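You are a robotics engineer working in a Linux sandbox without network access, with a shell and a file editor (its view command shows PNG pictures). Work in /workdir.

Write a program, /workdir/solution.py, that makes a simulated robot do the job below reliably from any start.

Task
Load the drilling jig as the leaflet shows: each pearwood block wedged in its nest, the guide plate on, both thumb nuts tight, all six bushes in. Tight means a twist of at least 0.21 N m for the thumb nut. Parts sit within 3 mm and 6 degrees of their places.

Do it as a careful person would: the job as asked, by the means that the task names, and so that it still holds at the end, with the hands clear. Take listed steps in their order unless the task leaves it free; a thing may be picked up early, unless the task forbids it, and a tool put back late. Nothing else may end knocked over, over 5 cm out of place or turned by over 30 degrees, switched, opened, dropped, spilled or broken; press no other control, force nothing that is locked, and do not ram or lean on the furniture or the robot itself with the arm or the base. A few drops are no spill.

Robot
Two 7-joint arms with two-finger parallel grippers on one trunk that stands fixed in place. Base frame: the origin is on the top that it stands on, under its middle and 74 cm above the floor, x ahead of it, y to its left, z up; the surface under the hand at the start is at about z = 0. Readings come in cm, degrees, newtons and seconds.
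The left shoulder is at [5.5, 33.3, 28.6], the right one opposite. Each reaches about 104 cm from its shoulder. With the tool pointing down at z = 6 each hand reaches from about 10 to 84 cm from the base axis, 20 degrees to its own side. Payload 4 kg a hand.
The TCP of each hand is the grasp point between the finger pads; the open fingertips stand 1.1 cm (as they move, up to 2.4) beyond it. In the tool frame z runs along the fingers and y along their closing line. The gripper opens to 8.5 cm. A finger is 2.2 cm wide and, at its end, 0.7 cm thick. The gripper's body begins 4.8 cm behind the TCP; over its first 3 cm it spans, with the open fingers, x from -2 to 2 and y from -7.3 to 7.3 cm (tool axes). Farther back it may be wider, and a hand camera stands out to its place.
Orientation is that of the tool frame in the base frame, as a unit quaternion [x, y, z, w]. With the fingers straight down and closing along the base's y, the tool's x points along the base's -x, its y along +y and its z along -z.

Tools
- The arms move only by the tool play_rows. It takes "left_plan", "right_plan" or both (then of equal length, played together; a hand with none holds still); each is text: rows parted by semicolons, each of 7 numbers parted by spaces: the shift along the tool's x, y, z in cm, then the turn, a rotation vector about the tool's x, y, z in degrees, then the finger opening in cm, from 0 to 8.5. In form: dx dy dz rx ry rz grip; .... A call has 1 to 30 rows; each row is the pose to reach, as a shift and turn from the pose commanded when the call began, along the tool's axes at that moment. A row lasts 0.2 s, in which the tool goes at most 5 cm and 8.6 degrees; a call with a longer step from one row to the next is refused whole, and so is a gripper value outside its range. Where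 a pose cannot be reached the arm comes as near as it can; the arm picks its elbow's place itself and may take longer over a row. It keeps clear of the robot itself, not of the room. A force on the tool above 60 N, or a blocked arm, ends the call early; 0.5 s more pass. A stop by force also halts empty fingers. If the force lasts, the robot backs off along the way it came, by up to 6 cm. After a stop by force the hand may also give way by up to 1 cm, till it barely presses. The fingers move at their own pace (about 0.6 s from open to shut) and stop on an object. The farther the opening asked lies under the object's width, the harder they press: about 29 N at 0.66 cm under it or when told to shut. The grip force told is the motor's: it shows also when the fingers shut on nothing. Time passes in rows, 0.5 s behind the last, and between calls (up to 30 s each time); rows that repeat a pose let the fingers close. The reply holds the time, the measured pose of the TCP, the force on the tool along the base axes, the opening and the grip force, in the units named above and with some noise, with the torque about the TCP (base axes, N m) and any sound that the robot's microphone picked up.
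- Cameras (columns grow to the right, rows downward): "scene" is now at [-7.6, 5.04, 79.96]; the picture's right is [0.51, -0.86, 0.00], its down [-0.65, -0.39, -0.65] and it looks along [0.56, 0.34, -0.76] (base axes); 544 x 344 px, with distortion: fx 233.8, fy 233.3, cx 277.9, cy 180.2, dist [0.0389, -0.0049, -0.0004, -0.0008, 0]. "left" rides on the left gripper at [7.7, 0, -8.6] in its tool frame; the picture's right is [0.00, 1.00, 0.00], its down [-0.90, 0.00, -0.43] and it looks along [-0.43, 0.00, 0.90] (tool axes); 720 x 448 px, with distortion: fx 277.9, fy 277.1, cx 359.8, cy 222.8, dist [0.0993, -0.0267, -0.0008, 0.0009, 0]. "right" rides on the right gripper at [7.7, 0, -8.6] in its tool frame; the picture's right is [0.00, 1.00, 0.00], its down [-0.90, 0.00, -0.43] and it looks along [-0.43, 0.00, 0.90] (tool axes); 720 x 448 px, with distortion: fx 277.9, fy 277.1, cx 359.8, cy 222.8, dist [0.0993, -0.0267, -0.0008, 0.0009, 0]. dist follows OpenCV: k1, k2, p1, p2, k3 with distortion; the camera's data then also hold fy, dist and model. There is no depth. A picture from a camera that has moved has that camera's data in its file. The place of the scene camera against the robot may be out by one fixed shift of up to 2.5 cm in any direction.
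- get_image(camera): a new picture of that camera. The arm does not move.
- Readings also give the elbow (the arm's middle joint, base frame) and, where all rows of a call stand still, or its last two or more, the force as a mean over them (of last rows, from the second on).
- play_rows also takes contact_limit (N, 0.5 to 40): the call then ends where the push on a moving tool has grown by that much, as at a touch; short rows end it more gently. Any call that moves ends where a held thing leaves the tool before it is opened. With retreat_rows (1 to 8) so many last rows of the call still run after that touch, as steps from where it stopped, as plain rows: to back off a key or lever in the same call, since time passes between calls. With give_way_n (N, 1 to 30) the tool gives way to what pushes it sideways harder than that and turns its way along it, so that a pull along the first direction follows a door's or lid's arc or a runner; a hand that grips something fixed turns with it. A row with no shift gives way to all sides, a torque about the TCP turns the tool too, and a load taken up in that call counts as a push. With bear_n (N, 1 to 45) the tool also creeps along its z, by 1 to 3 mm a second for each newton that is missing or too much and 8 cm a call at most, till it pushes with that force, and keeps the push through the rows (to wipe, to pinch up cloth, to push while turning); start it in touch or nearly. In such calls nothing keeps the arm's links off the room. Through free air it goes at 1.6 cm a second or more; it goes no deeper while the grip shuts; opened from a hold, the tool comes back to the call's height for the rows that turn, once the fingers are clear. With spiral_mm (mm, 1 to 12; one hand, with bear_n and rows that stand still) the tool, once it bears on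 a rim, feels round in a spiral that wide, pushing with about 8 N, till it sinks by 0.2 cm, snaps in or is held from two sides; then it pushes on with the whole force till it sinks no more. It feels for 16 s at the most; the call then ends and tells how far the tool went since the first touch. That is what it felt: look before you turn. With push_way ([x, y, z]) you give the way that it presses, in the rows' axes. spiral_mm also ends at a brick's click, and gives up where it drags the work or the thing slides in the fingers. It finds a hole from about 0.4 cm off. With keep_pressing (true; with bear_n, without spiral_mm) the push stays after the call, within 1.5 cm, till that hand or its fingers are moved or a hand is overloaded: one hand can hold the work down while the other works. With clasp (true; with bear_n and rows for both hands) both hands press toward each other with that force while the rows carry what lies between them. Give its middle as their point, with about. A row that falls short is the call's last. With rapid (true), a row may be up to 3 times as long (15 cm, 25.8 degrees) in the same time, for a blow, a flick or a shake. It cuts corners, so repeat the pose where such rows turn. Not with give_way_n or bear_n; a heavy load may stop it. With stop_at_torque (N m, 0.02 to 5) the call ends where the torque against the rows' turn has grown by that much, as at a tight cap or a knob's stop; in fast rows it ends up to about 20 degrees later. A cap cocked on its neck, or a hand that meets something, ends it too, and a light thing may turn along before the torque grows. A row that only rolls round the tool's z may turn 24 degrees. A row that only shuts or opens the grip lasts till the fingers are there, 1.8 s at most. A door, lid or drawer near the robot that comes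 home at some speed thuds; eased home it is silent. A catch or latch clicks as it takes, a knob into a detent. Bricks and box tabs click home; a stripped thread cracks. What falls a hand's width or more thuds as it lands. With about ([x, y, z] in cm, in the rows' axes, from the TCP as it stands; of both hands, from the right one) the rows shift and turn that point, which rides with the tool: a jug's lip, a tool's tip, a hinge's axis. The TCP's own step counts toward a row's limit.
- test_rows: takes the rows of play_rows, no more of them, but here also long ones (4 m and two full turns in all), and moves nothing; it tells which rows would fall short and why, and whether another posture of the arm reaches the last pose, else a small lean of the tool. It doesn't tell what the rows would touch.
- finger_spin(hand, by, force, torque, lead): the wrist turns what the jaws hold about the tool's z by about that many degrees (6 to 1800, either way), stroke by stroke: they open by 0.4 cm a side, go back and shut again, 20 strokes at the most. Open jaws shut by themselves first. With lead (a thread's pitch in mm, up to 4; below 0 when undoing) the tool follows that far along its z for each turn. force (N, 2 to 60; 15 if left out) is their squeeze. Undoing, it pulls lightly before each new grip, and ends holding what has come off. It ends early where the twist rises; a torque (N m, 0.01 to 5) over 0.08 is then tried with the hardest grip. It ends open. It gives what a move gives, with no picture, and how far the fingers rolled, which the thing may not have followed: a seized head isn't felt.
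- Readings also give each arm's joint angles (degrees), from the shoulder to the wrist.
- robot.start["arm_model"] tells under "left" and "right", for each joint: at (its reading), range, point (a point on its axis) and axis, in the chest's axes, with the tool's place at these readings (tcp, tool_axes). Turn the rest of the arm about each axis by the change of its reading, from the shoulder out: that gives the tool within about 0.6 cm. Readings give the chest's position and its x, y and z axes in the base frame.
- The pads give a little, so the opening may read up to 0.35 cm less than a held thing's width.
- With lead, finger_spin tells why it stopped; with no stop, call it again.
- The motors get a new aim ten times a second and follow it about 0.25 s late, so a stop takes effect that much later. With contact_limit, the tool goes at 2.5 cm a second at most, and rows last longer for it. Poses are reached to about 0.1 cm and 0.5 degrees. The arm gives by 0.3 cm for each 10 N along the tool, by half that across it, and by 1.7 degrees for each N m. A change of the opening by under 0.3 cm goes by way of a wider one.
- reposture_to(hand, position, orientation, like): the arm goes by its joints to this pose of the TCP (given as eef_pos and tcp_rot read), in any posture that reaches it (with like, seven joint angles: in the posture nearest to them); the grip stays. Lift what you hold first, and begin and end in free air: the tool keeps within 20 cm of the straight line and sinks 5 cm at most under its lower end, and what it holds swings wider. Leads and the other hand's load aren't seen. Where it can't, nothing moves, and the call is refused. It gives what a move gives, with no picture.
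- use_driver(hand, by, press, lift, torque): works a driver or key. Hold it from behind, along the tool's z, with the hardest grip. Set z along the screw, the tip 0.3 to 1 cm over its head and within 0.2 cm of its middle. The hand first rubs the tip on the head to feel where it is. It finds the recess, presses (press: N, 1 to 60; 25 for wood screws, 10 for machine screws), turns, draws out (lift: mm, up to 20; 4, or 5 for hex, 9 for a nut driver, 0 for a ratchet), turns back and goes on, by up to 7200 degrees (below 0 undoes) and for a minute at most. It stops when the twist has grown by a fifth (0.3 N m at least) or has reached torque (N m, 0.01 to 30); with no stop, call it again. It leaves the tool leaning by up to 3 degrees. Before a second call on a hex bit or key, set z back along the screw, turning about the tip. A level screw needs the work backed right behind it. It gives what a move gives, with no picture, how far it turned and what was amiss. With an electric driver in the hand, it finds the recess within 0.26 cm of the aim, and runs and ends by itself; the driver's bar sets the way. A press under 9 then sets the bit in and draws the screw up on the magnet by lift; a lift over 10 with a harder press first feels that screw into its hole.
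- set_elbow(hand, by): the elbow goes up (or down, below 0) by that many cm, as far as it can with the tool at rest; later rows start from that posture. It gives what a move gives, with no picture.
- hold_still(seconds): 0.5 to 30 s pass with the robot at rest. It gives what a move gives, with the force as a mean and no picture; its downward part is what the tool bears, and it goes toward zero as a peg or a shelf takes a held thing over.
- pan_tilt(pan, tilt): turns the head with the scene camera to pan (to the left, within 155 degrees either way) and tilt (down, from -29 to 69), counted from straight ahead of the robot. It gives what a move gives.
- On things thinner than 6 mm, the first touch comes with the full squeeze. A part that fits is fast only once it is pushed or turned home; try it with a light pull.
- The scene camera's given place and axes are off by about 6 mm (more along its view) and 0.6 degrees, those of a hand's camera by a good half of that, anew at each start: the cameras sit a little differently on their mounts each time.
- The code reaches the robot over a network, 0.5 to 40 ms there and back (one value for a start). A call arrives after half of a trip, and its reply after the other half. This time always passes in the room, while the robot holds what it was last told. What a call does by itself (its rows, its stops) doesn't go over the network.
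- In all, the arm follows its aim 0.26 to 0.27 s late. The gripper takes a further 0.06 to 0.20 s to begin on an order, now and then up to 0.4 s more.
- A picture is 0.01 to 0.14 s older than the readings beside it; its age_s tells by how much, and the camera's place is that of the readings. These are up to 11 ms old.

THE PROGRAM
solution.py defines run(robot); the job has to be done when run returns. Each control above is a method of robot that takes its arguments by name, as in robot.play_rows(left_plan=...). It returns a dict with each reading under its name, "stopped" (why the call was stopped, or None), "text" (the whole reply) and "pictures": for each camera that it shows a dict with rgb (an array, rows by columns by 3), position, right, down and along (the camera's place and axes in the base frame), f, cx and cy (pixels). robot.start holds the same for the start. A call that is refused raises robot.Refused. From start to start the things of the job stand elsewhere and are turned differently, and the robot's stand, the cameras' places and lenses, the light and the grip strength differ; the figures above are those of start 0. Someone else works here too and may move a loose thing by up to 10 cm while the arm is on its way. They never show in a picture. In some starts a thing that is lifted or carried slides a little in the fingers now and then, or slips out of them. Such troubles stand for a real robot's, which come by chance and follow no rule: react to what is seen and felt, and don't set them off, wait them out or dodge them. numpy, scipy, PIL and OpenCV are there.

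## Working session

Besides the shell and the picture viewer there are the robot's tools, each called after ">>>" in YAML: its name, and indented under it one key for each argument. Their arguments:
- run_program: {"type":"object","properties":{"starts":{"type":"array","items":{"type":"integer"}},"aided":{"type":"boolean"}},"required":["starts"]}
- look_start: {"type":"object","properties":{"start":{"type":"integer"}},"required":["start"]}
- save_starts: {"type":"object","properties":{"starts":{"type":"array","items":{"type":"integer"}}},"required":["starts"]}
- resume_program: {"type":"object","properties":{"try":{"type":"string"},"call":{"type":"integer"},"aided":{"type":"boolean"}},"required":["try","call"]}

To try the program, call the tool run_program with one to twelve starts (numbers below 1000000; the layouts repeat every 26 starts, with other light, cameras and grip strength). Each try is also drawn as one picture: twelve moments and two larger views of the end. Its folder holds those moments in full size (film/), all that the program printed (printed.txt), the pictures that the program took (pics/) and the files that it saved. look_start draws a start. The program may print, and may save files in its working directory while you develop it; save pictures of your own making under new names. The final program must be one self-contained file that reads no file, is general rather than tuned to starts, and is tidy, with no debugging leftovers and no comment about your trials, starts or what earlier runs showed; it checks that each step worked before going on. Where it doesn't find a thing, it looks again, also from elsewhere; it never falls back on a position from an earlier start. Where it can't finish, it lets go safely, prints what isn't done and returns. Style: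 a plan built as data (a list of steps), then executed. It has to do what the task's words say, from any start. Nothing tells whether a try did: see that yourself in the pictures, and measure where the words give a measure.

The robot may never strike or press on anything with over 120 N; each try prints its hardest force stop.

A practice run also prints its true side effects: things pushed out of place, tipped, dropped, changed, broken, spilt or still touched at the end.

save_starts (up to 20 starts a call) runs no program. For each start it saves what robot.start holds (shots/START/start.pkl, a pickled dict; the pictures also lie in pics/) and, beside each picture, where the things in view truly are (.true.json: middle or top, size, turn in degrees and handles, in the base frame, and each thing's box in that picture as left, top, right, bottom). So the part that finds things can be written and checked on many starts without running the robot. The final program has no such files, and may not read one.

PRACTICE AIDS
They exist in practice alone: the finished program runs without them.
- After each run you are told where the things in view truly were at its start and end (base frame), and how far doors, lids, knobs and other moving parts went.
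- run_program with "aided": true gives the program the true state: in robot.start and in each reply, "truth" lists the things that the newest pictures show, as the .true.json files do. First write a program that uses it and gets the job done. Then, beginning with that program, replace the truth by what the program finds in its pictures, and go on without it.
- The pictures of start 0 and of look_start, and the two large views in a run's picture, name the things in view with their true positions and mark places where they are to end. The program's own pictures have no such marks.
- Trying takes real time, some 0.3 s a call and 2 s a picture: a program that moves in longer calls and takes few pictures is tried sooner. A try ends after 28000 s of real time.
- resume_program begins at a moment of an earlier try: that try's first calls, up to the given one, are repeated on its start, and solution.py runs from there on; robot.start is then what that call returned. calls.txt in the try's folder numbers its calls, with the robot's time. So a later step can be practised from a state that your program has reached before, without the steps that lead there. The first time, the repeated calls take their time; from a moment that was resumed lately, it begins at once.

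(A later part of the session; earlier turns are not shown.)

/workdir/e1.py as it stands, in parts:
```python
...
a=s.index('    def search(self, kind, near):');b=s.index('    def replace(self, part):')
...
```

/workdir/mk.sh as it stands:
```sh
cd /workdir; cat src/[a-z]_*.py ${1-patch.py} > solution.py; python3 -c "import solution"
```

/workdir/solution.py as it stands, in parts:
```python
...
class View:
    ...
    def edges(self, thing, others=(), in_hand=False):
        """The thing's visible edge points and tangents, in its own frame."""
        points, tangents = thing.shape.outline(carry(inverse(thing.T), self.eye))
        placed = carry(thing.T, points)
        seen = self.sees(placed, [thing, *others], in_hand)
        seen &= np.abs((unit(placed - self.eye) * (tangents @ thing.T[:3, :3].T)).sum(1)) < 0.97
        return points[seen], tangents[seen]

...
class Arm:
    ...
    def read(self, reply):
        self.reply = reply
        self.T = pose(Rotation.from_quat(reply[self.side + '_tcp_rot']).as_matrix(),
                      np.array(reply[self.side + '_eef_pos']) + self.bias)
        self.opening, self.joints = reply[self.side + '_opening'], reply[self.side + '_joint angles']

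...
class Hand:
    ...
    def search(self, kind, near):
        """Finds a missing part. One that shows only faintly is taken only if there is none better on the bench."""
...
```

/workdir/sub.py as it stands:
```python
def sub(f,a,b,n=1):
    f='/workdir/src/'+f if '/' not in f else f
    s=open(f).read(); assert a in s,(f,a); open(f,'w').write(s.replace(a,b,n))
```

```bash
cd /workdir && cat src/g_grasp.py src/h_hand.py
```

```text
# ---------------------------------------------------------------- choosing a grip

PAD_HALF, PAD_LENGTH = 0.95, 3.5    # the part of a finger's pad that can be counted on
RELEASE = 0.4                       # how far the fingers open to let go
NO_POSES = np.zeros((0, 4, 4)), np.zeros(0), np.zeros(0)


@dataclass
class Grip:
    held: np.ndarray     # the part's pose in the tool's frame
    width: float
    opening: float       # on the way down to the part
    target: np.ndarray   # where the part is to go


def square_up(part):
    """Spins a round part about its axis so that its x lies level."""
    z = part.T[:3, 2]
    x = unit(np.cross(EZ, z) if abs(z[2]) < 0.998 else np.cross(EY, z))
    part.T = pose(np.c_[x, np.cross(z, x), z], part.at)


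def gripping_faces(part):
    """For each direction in which the fingers can close on a part: its width, the points that a pad may meet
    and the length or area that each of them stands for. All in the part's frame."""
    if part.kind in ROUND:
        _, _, z, radius, half = part.shape.rods[0]
        line = np.outer(z + half * np.arange(-0.95, 1, 0.1), EZ)
        return [(turn(EZ, yaw)[:, 0], 2 * radius, line, half / 10) for yaw in range(0, 180, 15)]
    middle, half = part.shape.boxes[0].reshape(2, 3)
    faces = []
    for k in {'block': (0, 1, 2), 'wedge': (0, 1), 'plate': (0,)}[part.kind]:
        steps = [[0] if n == k else np.arange(0.06 - min(h, 4), min(h, 4), 0.125) for n, h in enumerate(half)]
        faces.append((np.eye(3)[k], 2 * half[k], middle + np.stack(np.meshgrid(*steps), -1).reshape(-1, 3), 0.125 ** 2))
    return faces


def hand_poses(part):
    """The poses in which the hand can hold a part as it lies, their merits and the widths between the pads."""
    R_part, poses, merits, widths = part.T[:3, :3], [], [], []
    for axis, width, contact, share in gripping_faces(part):
        closing = R_part @ axis
        if abs(closing[2]) > (0.15 if part.kind in ROUND else 0.4):
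            continue
        down = unit(closing * closing[2] - EZ)
        own = R_part @ (EZ if axis[2] == 0 else EX)
        aligned = wrap(np.degrees(np.arctan2(np.cross(down, own) @ closing, down @ own)), 10)
        for sign, tilt in itertools.product((1, -1), aligned + np.arange(-60, 61, 10)):
            z = turn(closing, tilt) @ down
            R = np.c_[np.cross(sign * closing, z), sign * closing, z]
            across, _, along = (contact @ R_part.T @ R).T
            offset, depth = (a.reshape(-1, 1) for a in np.meshgrid(np.arange(-1.8, 1.81, 0.3),
                                                                   along.min() + np.arange(0.5, 3, 0.15)))
            covered = (np.abs(across - offset) < PAD_HALF) & (along < depth - 0.1) & (along > depth - PAD_LENGTH)
            count = covered.sum(1)
            hold = count * share / 1.1 if part.kind in ROUND else np.sqrt(count * share) / 1.4
            centre = covered @ np.c_[across, along] / np.maximum(count, 1)[:, None]
            overhang = np.abs(centre @ (R[:, ::2].T @ np.cross(closing, EZ)))
            aside = np.abs(centre[:, 0] - offset[:, 0])
            merit = (np.minimum(hold, 1) - 0.2 * aside - 0.35 * aside ** 2 * (part.kind in ROUND)
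                     - 0.02 * (depth[:, 0] - along.min()) - (0.3 if part.kind == 'plate' else 0.05) * overhang)
            keep = hold > 0.45
            hands = np.tile(pose(R), (keep.sum(), 1, 1))
            hands[:, :3, 3] = part.at + offset[keep] * R[:, 0] + (depth[keep] - fingertip(width)) * z
            poses.append(hands), merits.append(merit[keep]), widths.append(np.full(keep.sum(), width))
    if not poses:
        return NO_POSES
    return np.concatenate(poses), np.concatenate(merits), np.concatenate(widths)


def pinching_poses(part):
    """The same for a part that lies too awkwardly for that: the pads may meet any two of its faces, anywhere."""
    skin, found = part.skin() - part.at, []
    yaws = bearing(part.T[:3, np.abs(part.T[2, :3]).argmin()]) + np.arange(0, 360, 15)
    for yaw, cant, tilt in itertools.product(yaws, range(-36, 37, 6), (0, 25, -25)):
        R = turn(EZ, yaw) @ turn(EX, cant) @ turn(EY, tilt) @ DOWN
        local = skin @ R
        for offset in np.arange(np.ceil(local[:, 0].min()), local[:, 0].max(), 0.5):
            swath = local[np.abs(local[:, 0] - offset) < 1.1]
            low, high = swath[:, 1].min(), swath[:, 1].max()
            near, far = (swath[(np.abs(swath[:, 1] - side) < 0.15) & (np.abs(swath[:, 0] - offset) < 0.8), ::2]
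                         for side in (low, high))
            if not (0.9 < high - low < 6 and len(near) and len(far)):
                continue
            facing = np.sum(np.linalg.norm(near[:, None] - far, axis=2).min(1) < 0.25)
            for bite in (0.4, 0.6, 0.9) if facing > 5 else ():
                depth = max(near[:, 1].min(), far[:, 1].min()) + bite
                hand = pose(R, part.at + R @ (offset, (low + high) / 2, depth - fingertip(high - low)))
                found.append((hand, bite + min(facing, 15) / 15 - 0.1 * abs(offset), high - low))
    return tuple(map(np.array, zip(*found))) or NO_POSES


@dataclass
class Targets:
    """Poses in which a part may be put down, and how the hand may stand there."""
    poses: np.ndarray
    costs: np.ndarray
    ways: callable = hand_poses    # gives the poses in which the hand may take the part
    lean: float = 62
    gap: float = 0.12
    off_axis: float = np.inf
    across: tuple = (0, 0, 0)    # the direction along which the fingers had best close, as long as that is worth


def tightness(room):
    """What it costs when the fingers have only so much room."""
    return np.where(room < 0, np.inf, np.interp(room, (0, 0.1, 0.2, 0.3, 0.5), (1.0, 0.55, 0.25, 0.12, 0)))


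def way_in(terrain, hand, width):
    """The opening with which the hand best comes down round a part, and the room that it then has on either side."""
    best = (-1, width)
    for slack in (0.6, 0.35, 0.2):
        if slack > best[0]:
            best = max(best, (min(slack, terrain.room(hand, [width + 2 * slack], 0.12)), width + 2 * slack))
    return min(best[0], terrain.room(hand, [width], 0.12)), best[1]


def best_target(arm, terrain, held, width, targets, beat=-np.inf):
    """The target that suits the hand best with the part held so: its merit (at most zero) and its pose."""
    hands = targets.poses @ inverse(held)
    fine = (lean_of(hands) < targets.lean) & (np.abs(hands[:, 2, 1]) < 0.1) & (abs(held[0, 3]) < targets.off_axis)
    hands, poses, best = hands[fine], targets.poses[fine], None
    merits = arm.comfort(hands) - targets.costs[fine]
    merits += np.abs(hands[:, :3, 1] @ targets.across) - np.linalg.norm(targets.across)
    for k in np.argsort(-merits):
        if merits[k] <= beat:
            break
        merit = merits[k] - 0.5 * tightness(terrain.room(hands[k], [width, width + RELEASE / 2], targets.gap))
        if merit > beat:
            beat, best = merit + 0.02, poses[k]
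    return beat, best


def choose_grip(arm, terrain, part, targets, least_room):
    """The best way to take a part from where it lies to one of the targets, or None."""
    if part.kind in ROUND:
        square_up(part)
    hands, merits, widths = targets.ways(part)
    merits = merits + arm.comfort(hands)
    ups = np.unique(targets.poses[:, 2, :3].round(3), axis=0) @ part.T[:3, :3].T
    lean = np.degrees(np.arccos(np.clip(-hands[:, :3, 2] @ ups.T, -1, 1)))
    lean = np.where(np.abs(hands[:, :3, 1] @ ups.T) < 0.1, lean, 180).min(1, initial=180)
    keep = np.isfinite(merits) & (lean < targets.lean)
    hands, merits, widths, lean = hands[keep], merits[keep], widths[keep], lean[keep]
    room = terrain.tip_room(hands, widths)
    bounds = np.where(room >= least_room, merits - lean_cost(lean) - tightness(room), -np.inf)
    beat, best, outcomes = -np.inf, None, {}
    for k in np.argsort(-bounds):
        if bounds[k] <= beat + 0.04:
            break
        held = inverse(hands[k]) @ part.T
        key = ((held[:3, 2:] if part.kind in ROUND else held).round(2) + 0.0).tobytes()
        if merits[k] + outcomes.get(key, 0) <= beat:
            continue
        room, opening = way_in(terrain, hands[k], widths[k])
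        merit = merits[k] - tightness(room)
        if room >= least_room and merit + outcomes.get(key, 0) > beat:
            outcomes[key], target = best_target(arm, terrain, held, widths[k], targets, beat - merit)
            if target is not None:
                beat, best = merit + outcomes[key], Grip(held, widths[k], opening, target)
    return best


def resting_targets(part, spots, ups, ways=hand_poses):
    """The part set on the bench with one of these directions up; where the fingers are in the way, just above it.

    A part on its side is best laid across the arm's way, because from there it can always be stood up."""
    poses, costs = [], []
    for up in ups:
        R = swing(up, EZ)
        z = part.shape.depth(R)
        stands = part.kind != 'block' and up[2] > 0.9
        yaws = range(0, 360, 180 if part.kind == 'plate' else 30)
        for (n, spot), yaw, fall in itertools.product(enumerate(spots), yaws, [0] if stands else [0, 0.3, 0.6]):
            T = pose(turn(EZ, yaw) @ R, (z + fall) * EZ)
            poses.append(spot @ T)
            askew = max(abs(T[0, 2]) - 0.4, 0) * (part.kind not in ('block', 'plate'))
            costs.append((0.3 if part.kind == 'plate' else 0.05) * n + 0.6 * fall + 1.5 * askew)
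    return Targets(np.array(poses), np.array(costs), ways=ways)


# ---------------------------------------------------------------- looking, gripping and carrying

# Poses from which the hand's camera covers the bench: the TCP's bearing and distance from the arm's foot,
# its height, the hand's lean and its roll.
SURVEY = (
    (84, 62, 19, 18, 0), (66, 62, 17, 18, 0), (50, 60, 19, 18, 0), (40, 44, 18, 15, 0), (62, 42, 17, 12, 0),
    (85, 42, 17, 12, 0), (95, 22, 17, -10, 0), (65, 24, 17, 0, 0), (38, 26, 17, 5, 0), (12, 26, 17, 5, 0),
    (-16, 26, 17, 5, 0), (-45, 22, 17, -8, 0), (-55, 18, 17, -20, -80), (-10, 18, 17, -20, -80), (35, 18, 17, -20, -80),
    (70, 18, 17, -20, 80), (20, 18, 17, -20, 80), (-35, 18, 17, -20, 80), (-35, 38, 17, 15, 0), (-18, 46, 19, 22, 0),
    (0, 40, 18, 15, 0), (20, 42, 18, 15, 0),
)
HOVER = 1.5    # how far above its way in a part is held for a last look


@dataclass(eq=False)
class Viewpoint:
    T: np.ndarray
    side: np.ndarray     # from the place toward the camera
    merit: float


class Hand:
    """The arm at work on the bench."""

    def __init__(self, robot):
        self.arm = Arm(robot, 'left')
        self.bench = Bench(self.arm.foot)
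        self.load = self.grip = None

    def body(self, opening):
        """The points of the hand and of what it holds."""
        skins = [hand_skin(round(opening, 1)), hand_skin(round(self.arm.opening, 1))]
        return np.vstack(skins + ([carry(self.grip.held, self.load.shape.skin)] if self.load else []))

    def route(self, A, B, terrain, body):
        """A way from above A to above B that passes over everything."""
        return terrain.above(self.arm.arc(A, B), body)

    def go(self, path, **options):
        stop = self.arm.play(path, **options)
        self.check_hold()
        distance, turned = apart(self.arm.T, path[-1])
        if stop or distance > 0.7 or turned > 3:
            self.arm.shunned.append(path[-1])
            raise Mishap(stop or 'the arm fell short')

    def travel(self, T, opening=None):
        """Goes straight up, across and straight down to T."""
        arm = self.arm
        path = self.route(arm.T, T, self.bench.terrain(self.load), self.body(opening or arm.opening))
        if path[0][2, 3] > arm.T[2, 3] + 0.3:
            self.go(between(arm.T, path[0], 2.5))
        arm.grip = opening or arm.grip
        self.go(path[1:])
        if path[-1][2, 3] > T[2, 3] + 0.05:
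            self.go(between(arm.T, T, 0.5), contact_limit=8)

    def rise(self):
        terrain = self.bench.terrain(self.load)
        lift = terrain.safe_height(self.arm.T, self.body(self.arm.opening)) - self.arm.T[2, 3]
        if lift > 0:
            self.arm.move(raised(self.arm.T, lift), 1.5)

    def relax(self):
        """Lifts the hand clear, lets the elbow rise and unwinds the wrist and the shoulder."""
        arm = self.arm
        self.rise()
        if abs(arm.joints[6]) > 120 or abs(arm.polar(arm.T)[5]) > ROLL_RANGE:
            arm.play(self.bench.terrain().above(arm.unrolled(), self.body(arm.opening)))
        if abs(arm.joints[2]) > 30:
            arm.call('set_elbow', hand=arm.side, by=25)
        if arm.twisted(60):
            rest = arm.stance(72, 47, 27, 15, 0)
            arm.move(raised(arm.T, max(18 - arm.T[2, 3], 0)))
            arm.play(self.route(arm.T, rest, self.bench.terrain(), self.body(arm.opening)))
            if arm.twisted(35):
                arm.reposture(rest)

    # -- looking

    def survey_views(self):
        arm, views = self.arm, []
        for stance in SURVEY:
            self.travel(self.bench.terrain().above([arm.stance(*stance)], hand_skin(8.5))[0], 8.5)
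            views.append(arm.look())
        self.relax()
        return views

    def viewpoints(self, at, distance, terrain, others, twist):
        """Poses round a place from which the camera sees it."""
        outward, found = bearing(at - self.arm.foot), []
        probes = at + np.array([(0.8, 0, 0.3), (-0.8, 0, 0.3), (0, 0.8, 0.3), (0, -0.8, 0.3), (0, 0, 0.8)])
        near = [thing for thing in others if thing.distance(at[None])[0] < 12]
        for roll in np.arange(-130, 131, 20) + twist:
            turns = [tool_axes(outward, lean, roll) for lean in (0, 8, -8, 16, -16, -24, -32, -40)]
            poses = np.array([pose(R, at - distance * R[:, 2]) for R in turns])
            for T in poses[np.isfinite(self.arm.comfort(poses))][:1]:
                lift = max(terrain.safe_height(T, hand_skin(8.5)) - T[2, 3], 0)
                eye = carry(raised(T, lift), MOUNT[:3, 3])
                hidden = np.mean(sum(thing.hides(probes, eye, 0) for thing in near) > 0)
                merit = self.arm.comfort(raised(T, lift)[None])[0] - 0.06 * lift - hidden
                found.append(Viewpoint(raised(T, lift), unit(eye - at), merit))
        return [point for point in found if np.isfinite(point.merit)]

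    def look_at(self, at, count=2, distance=6.5, but=None, twist=0):
        """Pictures of a place from as many sides."""
        def worth(group):
            spread = min((angle(a.side, b.side) for a, b in itertools.combinations(used + list(group), 2)), default=0)
            return np.mean([point.merit for point in group]) + min(spread, 50) / 60
        arm, terrain, used, views = self.arm, self.bench.terrain(), [], []
        options = self.viewpoints(at, distance, terrain, self.bench.things(but), twist)
        end = -1 if arm.polar(arm.T)[5] > 0 else 0
        while options and len(views) < count:
            point = max(itertools.combinations(options, min(count - len(views), len(options))), key=worth)[end]
            options.remove(point)
            if arm.reaches(self.route(arm.T, point.T, terrain, self.body(8.5))):
                self.travel(point.T, 8.5)
                used.append(point)
                views.append(arm.look())
        if len(views) < 2:
            raise Mishap('a place cannot be seen from two sides')
        return views

    def inspect(self, part):
        """Takes a close look at a loose part and corrects its pose; returns the pictures, or none if it is not there."""
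        others, twist = self.bench.things(part), (0, 7, -7)[part.tries % 3]
        if part.kind == 'plate':
            views = [view for y in (-8, 8) for view in self.look_at(carry(part.T, y * EY), 2, 8, part, twist)]
            guesses = [Thing('plate', part.T)] + self.bench.find_plate(Overview(views, part.at - 28, part.at + 28, []))
            seen = max(guesses, key=lambda guess: fit(guess, views, others, (8, 5, 3, 2, 1.5, 1.5)))
        else:
            views = self.look_at(part.at, 2, but=part, twist=twist)
            seen = identify(part.kind, part.at, views, others, thorough=True)
            if seen is None or seen.score < 1.6 * SEEN or np.linalg.norm(seen.at - part.at) > 0.8:
                at = seen.at if seen and seen.score > 0.6 * SEEN else part.at
                views += self.look_at(at, 3, but=part, twist=twist + 10)
                seen = identify(part.kind, at, views, others, thorough=True)
        if seen is None or self.bench.credit(seen) < SEEN:
            return []
        part.T, part.score = seen.T, seen.score
        return views

    def guesses(self, kind, near):
        """Where a missing part may be: first round the place where it was last, and then all over the bench."""
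        for whole in ([True] if near is None else [False, True]):
            if whole:
                views, low, high = self.survey_views(), BENCH_LOW, BENCH_HIGH
            else:
                span = 28 if kind == 'plate' else 20
                views, low, high = self.look_at(near * (1, 1, 0), 5, 15), near - span, near + span
            overview = Overview(views, low, high, [kind] if kind in KIT else [])
            if kind == 'plate':
                yield from self.bench.find_plate(overview)
            else:
                yield from self.bench.find_parts(kind, overview.spots(np.arange(1.2, 8.5, 0.8), 60)[kind], views, 1)[:4]

    def search(self, kind, near):
        """Finds a missing part. One that shows only faintly is taken only if there is none better on the bench."""
        bench, found = self.bench, []
        for guess in self.guesses(kind, near):
            bench.refuted.append(guess.at)
            if self.inspect(guess) and all(part.distance(guess.at[None])[0] > 0 for part in bench.parts):
                found.append(guess)
                if bench.credit(guess) > CLEAR:
                    break
        if not found:
            bench.refuted = bench.refuted[2:]
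            raise Mishap(f'a {kind} is nowhere to be seen')
        best = max(found, key=bench.credit)
        bench.refuted = [at for at in bench.refuted if np.linalg.norm(at - best.at) > 2]
        bench.parts.append(best)
        return best

    def replace(self, part):
        """Drops a part that is not where it was thought to be from what is known, and looks for it."""
        self.bench.parts.remove(part)
        found = self.search(part.kind, part.at)
        found.tries = part.tries + 1
        return found

    # -- gripping

    def holding(self):
        return -0.5 < self.arm.opening - self.grip.width < 0.3

    def check_hold(self):
        if self.load:
            self.load.T = self.arm.T @ self.grip.held
            if not self.holding():
                raise Mishap(f'the {self.load.kind} is not between the fingers as it should be')

    def plan_grip(self, part, targets, least_room, terrain, onward):
        """The best grip that the arm can really reach, on the way from the part to one of the targets.

        A target is passed over at first if the part could not be taken from there to any of the onward ones."""
        for n in range(14):
            grip = choose_grip(self.arm, terrain, part, targets, least_room)
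            if grip is None:
                break
            laid = Thing(part.kind, grip.target)
            if onward and n < 8 and not any(choose_grip(self.arm, terrain, laid, later, 0.2) for later in onward):
                alike = np.linalg.norm((targets.poses - grip.target)[:, :2, 2:], axis=(1, 2)) < 0.3
                targets.costs[alike] += 1
                continue
            body = hand_skin(round(grip.opening, 1))
            pick, put = part.T @ inverse(grip.held), grip.target @ inverse(grip.held)
            there = self.route(self.arm.T, pick, terrain, body) + [pick]
            if self.arm.reaches(there) and self.arm.reaches(there + self.route(pick, put, terrain, body) + [put]):
                return grip
        return None

    def grasp(self, part, grip, views):
        arm, others = self.arm, in_the_way(part.at, views, self.bench.things(part))
        pick = part.T @ inverse(grip.held)
        clear = part.skin()[:, 2].max() - carry(pick, hand_skin(round(grip.opening, 1)))[:, 2].min()
        self.travel(raised(pick, clear + 2), grip.opening)
        view, seen = arm.look(), Thing(part.kind, part.T)
        fit(seen, views + [view], others, (2, 1.5))
        alone = Thing(part.kind, seen.T)
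        if fit(alone, [view], others, (2,), FIXED) < 0.6 * SEEN and alone.seen > 25:
            raise Mishap(f'the {part.kind} has moved')
        part.T = shifted(part.T, (seen.at - part.at) * (1, 1, 0))
        pick = part.T @ inverse(grip.held)
        arm.settle(raised(pick, clear + 0.4), 0.08)
        self.go(between(arm.T, pick, 0.3), contact_limit=4)
        arm.settle(pick)
        grip.held = shifted(grip.held, (inverse(arm.T) @ part.T - grip.held)[:3, 3] * (1, 0, 1))
        arm.set_grip(0)
        self.load, self.grip = part, grip
        self.check_hold()

    def pick_up(self, part, grip, views):
        self.grasp(part, grip, views)
        arm, pick, screwed = self.arm, self.arm.T, self.bench.on_stud(part)
        if screwed:
            self.unscrew()
        stuck = arm.move(raised(arm.T, 2.5), 0.5, contact_limit=10)
        self.check_hold()
        if stuck:
            arm.move(pick, 0.3, contact_limit=4)
            self.let_go(grip.opening - grip.width)
            raise Mishap(f'the {part.kind} does not come free')
        if screwed:
            self.relax()

    def unscrew(self):
        """Runs the nut between the fingers off its stud."""
        arm, self.load.tight = self.arm, False
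        for _ in range(5):
            arm.spin(-1080, -NUT_LEAD, 1)
            if self.holding():
                arm.set_grip(0)
                return
        self.load = None
        raise Mishap('the nut does not come off its stud')

    def look_at_load(self):
        """Finds how the part lies between the fingers."""
        self.grip.held = held_pose(self.load.kind, self.grip.held, self.arm.look())
        self.check_hold()

    def hold_over(self, target, height):
        """Brings the part to that height over the target; returns the hand's pose at the target itself."""
        self.travel(raised(target @ inverse(self.grip.held), height + HOVER))
        self.look_at_load()
        return target @ inverse(self.grip.held)

    def let_go(self, by=RELEASE):
        self.load.T = self.arm.T @ self.grip.held
        self.load = None
        self.arm.set_grip(self.arm.opening + by)
        self.arm.move(raised(self.arm.T, 2), 0.5)
        self.rise()

    def set_down_here(self):
        """Goes straight down until something bears what the hand holds, and lets go."""
        self.arm.move(raised(self.arm.T, min(2 - self.arm.T[2, 3], 0)), 0.5, contact_limit=3)
        self.let_go(1.0)

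    def set_down(self, target):
        hand = self.hold_over(target, 0)
        self.arm.settle(raised(hand, 0.6), 0.15)
        self.arm.move(raised(hand, -0.15), 0.15, contact_limit=2.5)
        self.check_hold()
        if self.arm.T[2, 3] > hand[2, 3] + 1:
            self.bench.refuted.append(target[:3, 3])
            raise Mishap('something is in the way on the bench')
        self.let_go(1.0)

    def put_aside(self):
        """Sets what the hand holds on a free place, the right way up if that can be done."""
        part, terrain = self.load, self.bench.terrain(self.load)
        self.relax()
        self.look_at_load()
        spots = self.bench.free_spots(part)
        for ups in ([EZ], RESTS[part.kind]):
            _, target = best_target(self.arm, terrain, self.grip.held, self.grip.width, resting_targets(part, spots, ups))
            if target is not None:
                return self.set_down(target)
        depth = part.shape.depth(part.T[:3, :3])
        return self.set_down(pose(part.T[:3, :3], carry(spots[0], depth * EZ)))
```

```bash
cd /workdir && cat src/i_job.py; cat patch.py
```

```text
# ---------------------------------------------------------------- the job

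ROUNDS, MISHAPS = 22, 8    # how often a step is taken up, and how often it may go wrong
NUT_TORQUES = 5 * (0.3,) + 7 * (0.25,)    # for one spin after another: a weak grip slips before the higher one
THREAD = 0.7    # how far above its place a nut takes the thread
PLAY = 0.35     # blocks and wedges come down this far short of what they are to lie against
GIVE = 0.03     # how far the arm gives for each newton


@dataclass(eq=False)
class Place:
    """Where a part belongs, in the jig's frame, and how it gets there."""
    name: str
    kind: str
    at: tuple
    turns: list          # the ways it may be turned there
    way_in: float        # how far above its place it first meets the jig
    lean: float          # how far the hand may lean as it puts the part in
    off_axis: float      # how far from the middle of the pads the part may then be held
    fit_in: callable
    rests_on: list = ()  # the places to look at again if something goes wrong with this one

    def poses(self, jig):
        return np.array([jig.T @ pose(R, self.at) for R in self.turns])

    def targets(self, jig):
        return Targets(self.poses(jig), np.zeros(len(self.turns)), lean=self.lean, gap=0.25,
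                       off_axis=self.off_axis, across=jig.T[:3, 1] * 0.3 * (self.kind == 'block'))

    def ups(self):
        return list(np.unique(np.round([R[2] for R in self.turns]) + 0.0, axis=0))

    def holds(self, part, jig, above=0):
        """Whether the part is in this place, or at most so far above it."""
        poses = self.poses(jig)
        square = angle(part.T[:3, 2], EZ) < 10 if self.kind in ROUND else min(apart(part.T, T)[1] for T in poses) < 5
        miss = part.at - poses[0][:3, 3]
        return square and np.linalg.norm(miss - np.clip(miss[2], 0, above) * EZ) < 0.24


def aside_ups(part):
    """Which way up a part is best set aside."""
    return [part.T[2, :3] if part.kind == 'block' else EZ]


class Job(Hand):
    """Each step returns whether it is done; `attempt` repeats it until it is."""

    def __init__(self, robot, places):
        super().__init__(robot)
        self.robot, self.places, self.upset = robot, places, False

    def attempt(self, name, step, *arguments):
        mishaps = 0
        for n in range(ROUNDS):
            if n % 3 == 0:
                self.arm.shunned.clear()
            try:
                self.empty_hand()
                self.relax()
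                if step(self, *arguments):
                    return
            except Mishap as mishap:
                print(f'{name}: {mishap}')
                mishaps, self.upset = mishaps + 1, True
                if mishaps == MISHAPS:
                    break
        raise Failure(f'{name} would not go')

    def park_other_hand(self):
        other = Arm(self.robot, 'right')
        return not other.move(pose(other.T[:3, :3], other.foot + (26, 0, 35)))

    def survey(self):
        bench, views = self.bench, self.survey_views()
        self.arm.camera.bench = np.median(np.vstack([view.rgb[20:240:8, 20:700:8].reshape(-1, 3) for view in views]), 0)
        bench.find_jig(views)
        bench.take_stock(views)
        close = [view for y in (9, 0, -9) for view in self.look_at(carry(bench.jig.T, (-1, y, 4)), 3, but=bench.jig)]
        calibrate(bench.jig, close + views[::3], bench.parts)
        bench.take_stock(views + close[1::3])
        return True

    def empty_hand(self):
        """Puts down what the hand holds, or looks for what it has lost."""
        if self.load is None:
            return
        self.arm.set_grip(0)
        if self.holding():
            self.put_aside()
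        elif self.arm.opening > 0.3:
            self.set_down_here()
        else:
            part, self.load = self.load, None
            self.rise()
            self.replace(part)

    def examine(self, part):
        """The part as it really lies, and close pictures of it."""
        part.tries += 1
        views = self.inspect(part)
        if not views:
            part = self.replace(part)
            views = self.inspect(part)
        if not views:
            raise Mishap(f'the {part.kind} cannot be made out')
        return part, views

    def options(self, part, ups, place):
        """Where a part may go, from the best to the worst: its place, the bench with the right side up,
        the bench half way there, and the bench as it lies."""
        now, spots = part.T[2, :3], self.bench.free_spots(part)
        rests = RESTS[part.kind][:2] + RESTS[part.kind][2::3] if part.kind in ROUND else RESTS[part.kind]
        way = [min(angle(rest, up) for up in ups) for rest in [now] + rests]
        groups = [ups, [rest for rest, left in zip(rests, way[1:]) if 0 < left < way[0] - 30],
                  [rest for rest in rests if angle(rest, now) < 50]]
        options = [resting_targets(part, spots, group) for group in groups if group]
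        return ([place.targets(self.bench.jig)] if place else []) + options

    def first_grip(self, part, options, least_room, terrain):
        for n, targets in enumerate(options):
            grip = self.plan_grip(part, targets, least_room, terrain, options[:n])
            if grip:
                return grip
        return None

    def take(self, part, views, ups, place=None):
        """Picks the part up, or else clears a neighbour out of its way; tells whether it is now held for its place."""
        bench, options = self.bench, self.options(part, ups, place)
        terrain = bench.terrain(part)
        for least_room in (0.2, 0.1, 0):
            grip = self.first_grip(part, options, least_room, terrain)
            if grip:
                self.pick_up(part, grip, views)
                if place and place.holds(Thing(part.kind, grip.target), bench.jig):
                    return True
                self.set_down(grip.target)
                return False
            for other in self.neighbours(part, with_plate=least_room == 0):
                aside = resting_targets(other, bench.free_spots(other), RESTS[other.kind][:1] + [other.T[2, :3]])
                if (any(choose_grip(self.arm, bench.terrain(part, other), part, targets, least_room) for targets in options)
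                        and choose_grip(self.arm, bench.terrain(other), other, aside, least_room)):
                    return self.set_aside(other)
        if bench.trim_clutter(part):
            return self.take(part, views, ups, place)
        now = part.T[2, :3]
        as_it_lies = [now, min(RESTS[part.kind], key=lambda rest: angle(rest, now))]
        grip = self.plan_grip(part, resting_targets(part, bench.free_spots(part), as_it_lies, pinching_poses), 0, terrain, [])
        if grip is None:
            raise Mishap(f'there is no room for the fingers round the {part.kind}')
        self.upset = True
        self.pick_up(part, grip, views)
        self.set_down(grip.target)
        return False

    def neighbours(self, part, with_plate):
        others = [other for other in self.bench.loose() if other is not part and (with_plate or other.kind != 'plate')]
        gaps = [part.distance(other.skin()).min() for other in others]
        return [others[k] for k in np.argsort(gaps)[:3] if gaps[k] < 8]

    def set_aside(self, part):
        part, views = self.examine(part)
        return self.take(part, views, aside_ups(part))

    def obstructs(self, part):
        """Whether a loose part lies in the way of the work, or where the work would shut it in."""
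        bench, skin = self.bench, part.skin()
        if part.kind == 'plate':
            return part.at[2] > 3
        loaded = [Thing(place.kind, place.poses(bench.jig)[0]) for place in self.places]
        if any(thing.distance(skin).min() < 0.3 for thing in loaded + bench.loose('plate')):
            return True
        if part.harmless_at is not part.T and bench.jig.distance(skin).min() < 4:
            terrain = bench.terrain(part, *bench.loose('plate'), also=loaded)
            options = self.options(part, aside_ups(part), None)
            if not any(choose_grip(self.arm, terrain, part, targets, 0.3) for targets in options):
                return True
        part.harmless_at = part.T
        return False

    def next_part(self, place):
        """What lies in the way comes first; then the part of the right kind that needs the least turning."""
        def trouble(part):
            turning = min(angle(part.T[2, :3], up) for up in place.ups())
            return turning - 100 * (part.tries % 5 > 0) + 300 * (part.tries // 5)
        strays = [part for part in self.bench.loose() if self.obstructs(part)]
        if strays:
            return max(strays, key=lambda part: (part.kind != place.kind, part.at[2] - part.tries))
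        return min(self.bench.loose(place.kind) or [self.search(place.kind, None)], key=trouble)

    def install(self, place):
        if self.upset and place.rests_on:
            self.check(place.rests_on)
        self.upset = False
        part = self.next_part(place)
        if part.kind != place.kind:
            return self.set_aside(part)
        part, views = self.examine(part)
        if place.holds(part, self.bench.jig) and (part.tight or part.kind != 'nut'):
            part.place = place
            return True
        grip = self.grip_on_stud(part, place)
        if grip:
            self.grasp(part, grip, views)
            self.arm.press(5)
            self.run_down(grip.target @ inverse(grip.held))
        elif self.take(part, views, place.ups(), place):
            place.fit_in(self, self.bring_to(place), place)
        else:
            return False
        part.place, part.T = place, self.grip.target
        return self.sits(part)

    def grip_on_stud(self, part, place):
        """For a nut that is well onto its thread but not yet tight, the grip with which to go on turning it."""
        if part.kind == 'nut' and not part.tight and place.holds(part, self.bench.jig, THREAD / 2):
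            return self.plan_grip(part, place.targets(self.bench.jig), 0, self.bench.terrain(part), [])
        return None

    def bring_to(self, place):
        """Holds the part just above its way in; returns the hand's pose for the part in its place."""
        hand = self.hold_over(self.grip.target, place.way_in)
        room = self.bench.terrain(self.load).room(hand, [self.grip.width], -0.1)
        if lean_of(hand) > place.lean + 2 or room < 0:
            raise Mishap(f'the {place.kind} has slid in the fingers')
        return hand

    def sink(self, hand, start, degrees=0.4):
        """Lowers the part from that height until it meets something; returns how high the hand then stands."""
        self.arm.settle(raised(hand, start), degrees=degrees)
        self.arm.move(raised(hand, -0.3), 0.25, contact_limit=3)
        self.check_hold()
        return self.arm.T[2, 3] - hand[2, 3]

    def lower(self, hand, start, degrees=0.4, entered=0.35):
        """Lowers the part into its place, and feels for the way if it catches before it has entered that far."""
        if self.sink(hand, start, degrees) > entered:
            self.arm.press(6, spiral_mm=3)
            self.check_hold()
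        if self.arm.T[2, 3] > hand[2, 3] + max(entered, 0.7):
            raise Mishap(f'it stands {self.arm.T[2, 3] - hand[2, 3]:.1f} cm too high')

    def push_home(self, force):
        self.arm.press(force)
        self.check_hold()
        self.arm.move(raised(self.arm.T, GIVE * force - 0.06), 0.3)
        self.let_go()

    def seat_block(self, hand, place):
        far = self.bench.jig.T[:3, 0]
        self.lower(shifted(hand, -PLAY * far), place.way_in + 0.4)
        self.arm.move(shifted(self.arm.T, (PLAY + 0.5) * far + 0.04 * EZ), 0.1, contact_limit=12)
        self.push_home(6)

    def drive_wedge(self, hand, place):
        """The wedge comes down beside the block, closes up to it, and is driven in along its face."""
        arm, far = self.arm, self.bench.jig.T[:3, 0]
        beside = shifted(hand, -PLAY * far)
        arm.settle(raised(beside, place.way_in + 0.4), 0.08)
        self.go(between(arm.T, raised(beside, NEST_DEPTH + 0.5), 0.3), contact_limit=3)
        self.lower(hand, NEST_DEPTH + 0.4, entered=NEST_DEPTH - 0.25)
        arm.move(shifted(arm.T, 0.6 * far + 0.04 * EZ), 0.1, contact_limit=4)
        self.push_home(22)

    def lay_plate(self, hand, place):
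        self.lower(hand, place.way_in + 0.4, degrees=0.2)
        self.push_home(10)

    def push_bush(self, hand, place):
        self.lower(hand, place.way_in + 0.4)
        self.push_home(12)

    def screw_on(self, hand, place):
        if self.sink(hand, place.way_in + 0.4) > THREAD + 0.12:
            self.arm.press(6, spiral_mm=3)
        else:
            self.arm.press(5)
        self.run_down(hand)

    def run_down(self, hand):
        """Spins the nut until the twist has twice reached the torque, with the fingertips kept off the plate."""
        self.check_hold()
        arm, part, self.load, firm = self.arm, self.load, None, 0
        for torque in NUT_TORQUES:
            firm += arm.spin(360 if firm else 720, NUT_LEAD, torque)
            part.T, part.tight = self.grip.target, firm == 2
            if part.tight:
                break
            arm.play(arm.unrolled())
            arm.settle(pose(arm.T[:3, :3], hand[:3, 3] + 0.15 * EZ), 0.1, 1)
        self.relax()
        if not part.tight:
            raise Mishap('the nut does not come tight')

    def shows_in_place(self, part, views):
        others = in_the_way(part.at, views, self.bench.things(part))
        seen = refit(part, views, others)
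        return seen.score > 1.75 * SEEN and part.place.holds(seen, self.bench.jig)

    def sits(self, part):
        """Looks whether a part is in its place; if it is not, it counts as loose again."""
        aims = [carry(part.T, y * EY) for y in (-9, 9)] if part.kind == 'plate' else [part.at + 0.5 * EZ]
        views = []
        for twist in (0, 10):
            views += [view for at in aims for view in self.look_at(at, 2, but=part, twist=twist)]
            if self.shows_in_place(part, views):
                return True
        print(f'{part.place.name} is not in its place')
        part.place, self.upset = None, True
        return False

    def confirm(self, place, views):
        """Puts a part right that has been disturbed since it went in."""
        parts = [part for part in self.bench.parts if part.place is place]
        if not any(self.shows_in_place(part, best_views(part.at, views, [])) or self.sits(part) for part in parts):
            self.attempt(place.name, Job.install, place)

    def check(self, places):
        views = [view for y in (9, 0, -9) for view in self.look_at(carry(self.bench.jig.T, (-1.5, y, 6.5)), 2)]
        for place in places:
            self.confirm(place, views)
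        return True

    def withdraw(self):
        self.travel(self.arm.stance(100, 47, 30, 0, 0))
        return True

    def finish(self):
        """Puts down what the hand may still hold, and lifts it clear."""
        arm = self.arm
        if self.load and self.holding():
            try:
                self.put_aside()
            except Mishap:
                self.set_down_here()
        arm.move(raised(arm.T, max(25 - arm.T[2, 3], 0)))


def list_places():
    """Where the parts belong, in the leaflet's order."""
    cube = Rotation.create_group('O').as_matrix()
    spins = [turn(EZ, yaw) for yaw in range(0, 360, 15)]
    plate_top = SHOULDER_Z + 1
    blocks, wedges = [], []
    for n, (y, half_width, floor) in enumerate(NESTS, 1):
        on_edge = half_width < 2
        turns = [R for R in cube if abs(R[1 if on_edge else 2, 2]) > 0.5]
        at = (POCKET_X[1] - 2.25, y, floor + (2.25 if on_edge else 1.3))
        blocks.append(Place(f'block {n}', 'block', at, turns, NEST_DEPTH, 26, 2, Job.seat_block))
        at = (POCKET_X[0] + 0.525, y, floor + 2)
        wedges.append(Place(f'wedge {n}', 'wedge', at, spins[::12], BLOCK_TOP - floor, 42, 2, Job.drive_wedge, blocks[-1:]))
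    plate = Place('guide plate', 'plate', (0, 0, plate_top - 0.5), [R for R in cube if abs(R[0, 0] * R[1, 1]) > 0.5],
                  STUD_TOP - SHOULDER_Z, 26, 2, Job.lay_plate, blocks + wedges)
    nuts = [Place(f'thumb nut {n}', 'nut', (0, y, plate_top + 0.72), spins, STUD_TOP - plate_top, 3, 0.1, Job.screw_on)
            for n, y in enumerate((STUD_Y, -STUD_Y), 1)]
    bushes = [Place(f'{kind} {n}', kind, (0, y, plate_top), spins, 1.1, 12, 0.65, Job.push_bush)
              for kind, holes in (('small bush', SMALL_HOLES), ('large bush', LARGE_HOLES)) for n, y in enumerate(holes, 1)]
    return blocks + wedges + [plate] + nuts + bushes


def build_plan(places):
    """The steps in their order, each as its name, a method of the job and that method's arguments."""
    nested = [place for place in places if place.kind in ('block', 'wedge')]
    on_top = [place for place in places if place not in nested]
    return [('parking the right hand', Job.park_other_hand),
            ('survey', Job.survey),
            *((place.name, Job.install, place) for place in nested),
            ('checking the nests', Job.check, nested),
            *((place.name, Job.install, place) for place in on_top),
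            ('last check', Job.check, [place for place in on_top if 'bush' in place.kind]),
            ('withdrawing the hand', Job.withdraw)]


def run(robot):
    places = list_places()
    job, plan = Job(robot, places), build_plan(places)
    try:
        while plan:
            job.attempt(*plan[0])
            plan.pop(0)
        print('The jig is loaded.')
    except Failure as failure:
        print(f'Stopped, since {failure}. Not done: ' + ', '.join(step[0] for step in plan))
    finally:
        job.finish()


# ======== development logging ========
import pickle, time, traceback
KIND={'pearwood block':'block','locking wedge':'wedge','small drill bush':'small bush','large drill bush':'large bush','thumb nut':'nut','guide plate':'plate'}
class Rec:
    def __init__(s,robot): s.r=robot;s.start=robot.start;s.Refused=robot.Refused;s.log=[];s.n=0;s.truth=[];s.clock=0;s.pics=0
    def __getattr__(s,name):
        def call(**kw):
            rep=getattr(s.r,name)(**kw);s.n+=1
            s.clock=rep.get('clock',s.clock)
            if rep.get('truth') is not None and name=='get_image': s.truth=rep['truth']
            if name=='get_image': s.pics+=1
            s.log.append((name,kw,{k:({c:{a:b for a,b in p.items() if a!='rgb'} for c,p in v.items()} if k=='pictures' else v) for k,v in rep.items()}))
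            return rep
        return call
REC=None;LOG=[];T0=time.time()
def log(*a): LOG.append('c%d p%d t%.0f r%.0f '%(REC.n,REC.pics,REC.clock,time.time()-T0)+' '.join(str(x) for x in a))
def r2(v,n=2): return np.round(v,n).tolist()
def vs(kind,T):
    l=[t for t in REC.truth if KIND.get(t['name'])==kind]
    if not l: return ''
    t=min(l,key=lambda t:np.linalg.norm(T[:3,3]-t['centre']))
    return 'err %s tilt %.0f/%d'%(r2(T[:3,3]-t['centre']),angle(T[:3,2],EZ),t['tilt'])
def wrap_(cls,name,after,before=None):
    f=getattr(cls,name) if isinstance(cls,type) else cls[name]
    def g(*a,**k):
        if before: before(*a,**k)
        try: out=f(*a,**k)
        except Mishap as m:
            log('  !',name,str(m)[:150]);raise
        if after: after(out,*a,**k)
        return out
    if isinstance(cls,type): setattr(cls,name,g)
    else: cls[name]=g
G=globals()
wrap_(Job,'survey',lambda o,s:[log('mount',r2(s.arm.camera.error[:3]),r2(np.degrees(s.arm.camera.error[3:])),'jig',r2(s.bench.jig.at),r2(bearing(s.bench.jig.T[:2,0])))]+[log(' ',t.kind,r2(t.at,1),'t%.0f'%angle(t.T[:3,2],EZ),r2(t.score)) for t in s.bench.things()[1:]])
wrap_(Job,'install',None,lambda s,p:log('==',p.name))
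wrap_(Hand,'inspect',lambda o,s,p:log('inspect',p.kind,len(o),r2(p.at),r2(p.score),vs(p.kind,p.T)))
wrap_(Hand,'search',lambda o,s,k,n:log('found',r2(o.at)),lambda s,k,n:log('search',k,n))
wrap_(Hand,'pick_up',None)
wrap_(Hand,'grasp',lambda o,s,p,g,v:log('picked',s.arm.opening,s.arm.reply['left_gripper_force']),lambda s,p,g,v:log('grip',p.kind,'lean %.0f>%.0f'%(lean_of(p.T@inverse(g.held)),lean_of(g.target@inverse(g.held))),'w',r2(g.width),r2(g.opening),'held',r2(g.held[:3,3]),'to',r2(g.target[:3,3],1)))
_lal=Hand.look_at_load
def lal(s):
    h=s.grip.held;_lal(s)
    log('load',r2((s.grip.held-h)[:3,3]),r2(rotvec(s.grip.held[:3,:3]@h[:3,:3].T),1),vs(s.load.kind,s.load.T))
    HELDS.append((REC.pics,s.load.kind,h,s.arm.opening,s.arm.camera.error.copy(),s.arm.camera.bench))
Hand.look_at_load=lal;HELDS=[]
wrap_(Arm,'press',lambda o,s,f,**k:(k or s.reply['stopped']) and log('  press',f,k,r2(s.T[:3,3]),s.reply['left_contact_force'],(s.reply['stopped'] or '')[27:90],[l for l in s.reply['text'].split('\n') if 'hear' in l]))
wrap_(Arm,'spin',lambda o,s,*a:log('  spin',o,r2(s.T[:3,3]),s.reply.get('fingers rolled'),[l for l in s.reply['text'].split('\n') if 'stop' in l or 'sound' in l or 'hear' in l]))
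wrap_(Arm,'reaches',lambda o,s,p:o or log('  unreachable',r2(p[-1][:3,3],1),r2(s.polar(p[-1]),0),REC.log[-1][2]['text'][:200]))
wrap_(Job,'sink',lambda o,s,h,*a,**k:log('sink',r2((s.arm.T-h)[:3,3])))
wrap_(Hand,'let_go',None,lambda s,*a:log('let go',r2((s.arm.T@s.grip.held-s.grip.target)[:3,3])))
wrap_(Arm,'call',lambda o,s,c,**k:c=='set_elbow' and log('  elbow',s.joints))
wrap_(Job,'check',None,lambda s,p:log('== check'))
wrap_(Place,'holds',lambda o,s,p,j,*a:p.seen and np.linalg.norm(p.at-s.poses(j)[0][:3,3])<1.5 and log('sits',s.name,o,r2(p.score),p.seen,r2(p.at-s.poses(j)[0][:3,3]),'t%.0f'%(angle(p.T[:3,2],EZ) if p.kind in ROUND else min(apart(p.T,T)[1] for T in s.poses(j))),vs(p.kind,p.T)))
wrap_(Hand,'put_aside',None,lambda s:log('put aside'))
wrap_(Hand,'go',None)
wrap_(Job,'attempt',None)
wrap_(Job,'set_aside',None,lambda s,p:log('aside',p.kind,r2(p.at,1)))
wrap_(Arm,'reposture',lambda o,s,T:log('  reposture',s.joints),lambda s,T:log('  flipped',s.joints))
_run=run
def run(robot):
    global REC
    REC=Rec(robot)
    try: _run(REC)
    except Exception: print(traceback.format_exc()[-900:])
    finally:
        open('log.txt','w').write('\n'.join(LOG)+'\n');pickle.dump((REC.log,HELDS,{k:v for k,v in robot.start.items() if k!='pictures'}),open('rec.pkl','wb'))
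        print('calls',REC.n,'pics',REC.pics,'clock %.0f real %.0f'%(REC.clock,time.time()-T0))
```

```bash
cd /workdir && cp -r src src_v21 && sh mk.sh "" && cat > chk.py <<'EOF'
import ast, re, collections, builtins
src=open('solution.py').read()
tree=ast.parse(src)
words=collections.Counter(re.findall(r'[A-Za-z_]\w*',src))
defs=[]
for n in ast.walk(tree):
    if isinstance(n,(ast.FunctionDef,ast.ClassDef)): defs.append(n.name)
    if isinstance(n,ast.Name) and isinstance(n.ctx,ast.Store): defs.append(n.id)
    if isinstance(n,ast.Attribute) and isinstance(n.ctx,ast.Store): defs.append(n.attr)
    if isinstance(n,ast.alias): defs.append(n.asname or n.name)
print('once only:',sorted({d for d in defs if words[d]<2}))
# unused locals / args
for f in ast.walk(tree):
    if isinstance(f,ast.FunctionDef):
        st={n.id for n in ast.walk(f) if isinstance(n,ast.Name) and isinstance(n.ctx,ast.Store)}|{a.arg for a in f.args.args}
        ld={n.id for n in ast.walk(f) if isinstance(n,ast.Name) and isinstance(n.ctx,ast.Load)}
        u=st-ld-{'_','self'}
        if u: print('unused in',f.name,u)
import solution
allst={n.id for n in ast.walk(tree) if isinstance(n,ast.Name) and isinstance(n.ctx,ast.Store)}|{a.arg for f in ast.walk(tree) if isinstance(f,(ast.FunctionDef,ast.Lambda)) for a in f.args.args+([f.args.vararg] if f.args.vararg else [])+([f.args.kwarg] if f.args.kwarg else [])}|{f.name for f in ast.walk(tree) if isinstance(f,ast.FunctionDef)}|{h.name for h in ast.walk(tree) if isinstance(h,ast.ExceptHandler)}
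print('undefined:',{n.id for n in ast.walk(tree) if isinstance(n,ast.Name) and isinstance(n.ctx,ast.Load)}-allst-set(dir(solution))-set(dir(builtins)))
print('max line',max(map(len,src.split('\n'))), 'lines',src.count('\n'))
print([l for l in src.split('\n') if re.search(r'\bopen\(|truth|pickle|TODO|debug|trial|start \d',l)])
EOF
python3 chk.py; head -12 solution.py; grep -n "print(" solution.py
```

```text
once only: ['run']
undefined: {'also'}
max line 130 lines 2152
[]
import itertools
from dataclasses import dataclass
from functools import cached_property, lru_cache
from operator import attrgetter, itemgetter

import cv2
import numpy as np
from scipy import fft, ndimage
from scipy.spatial.transform import Rotation

# ---------------------------------------------------------------- geometry

1831:                print(f'{name}: {mishap}')
2075:        print(f'{part.place.name} is not in its place')
2148:        print('The jig is loaded.')
2150:        print(f'Stopped, since {failure}. Not done: ' + ', '.join(step[0] for step in plan))
```

```bash
cd /workdir && cat > e1.py <<'EOF'
from sub import sub
sub('a_geom.py', 'import itertools\nfrom dataclasses', '''"""Loads the drilling jig with the left hand.

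The hand's camera finds the jig and the parts by fitting their edges. Each part is then picked up, turned over on the
bench if need be, felt into its place and looked at again. The steps are listed in `build_plan`.
"""
import itertools
from dataclasses''')
EOF
PYTHONPATH=. python3 e1.py && sh mk.sh "" && python3 chk.py && cp solution.py final_v21.py && md5sum solution.py
```

```text
once only: ['run']
undefined: {'also'}
max line 130 lines 2157
[]
252feccb2616fd7e415354955ec5f869  solution.py
```

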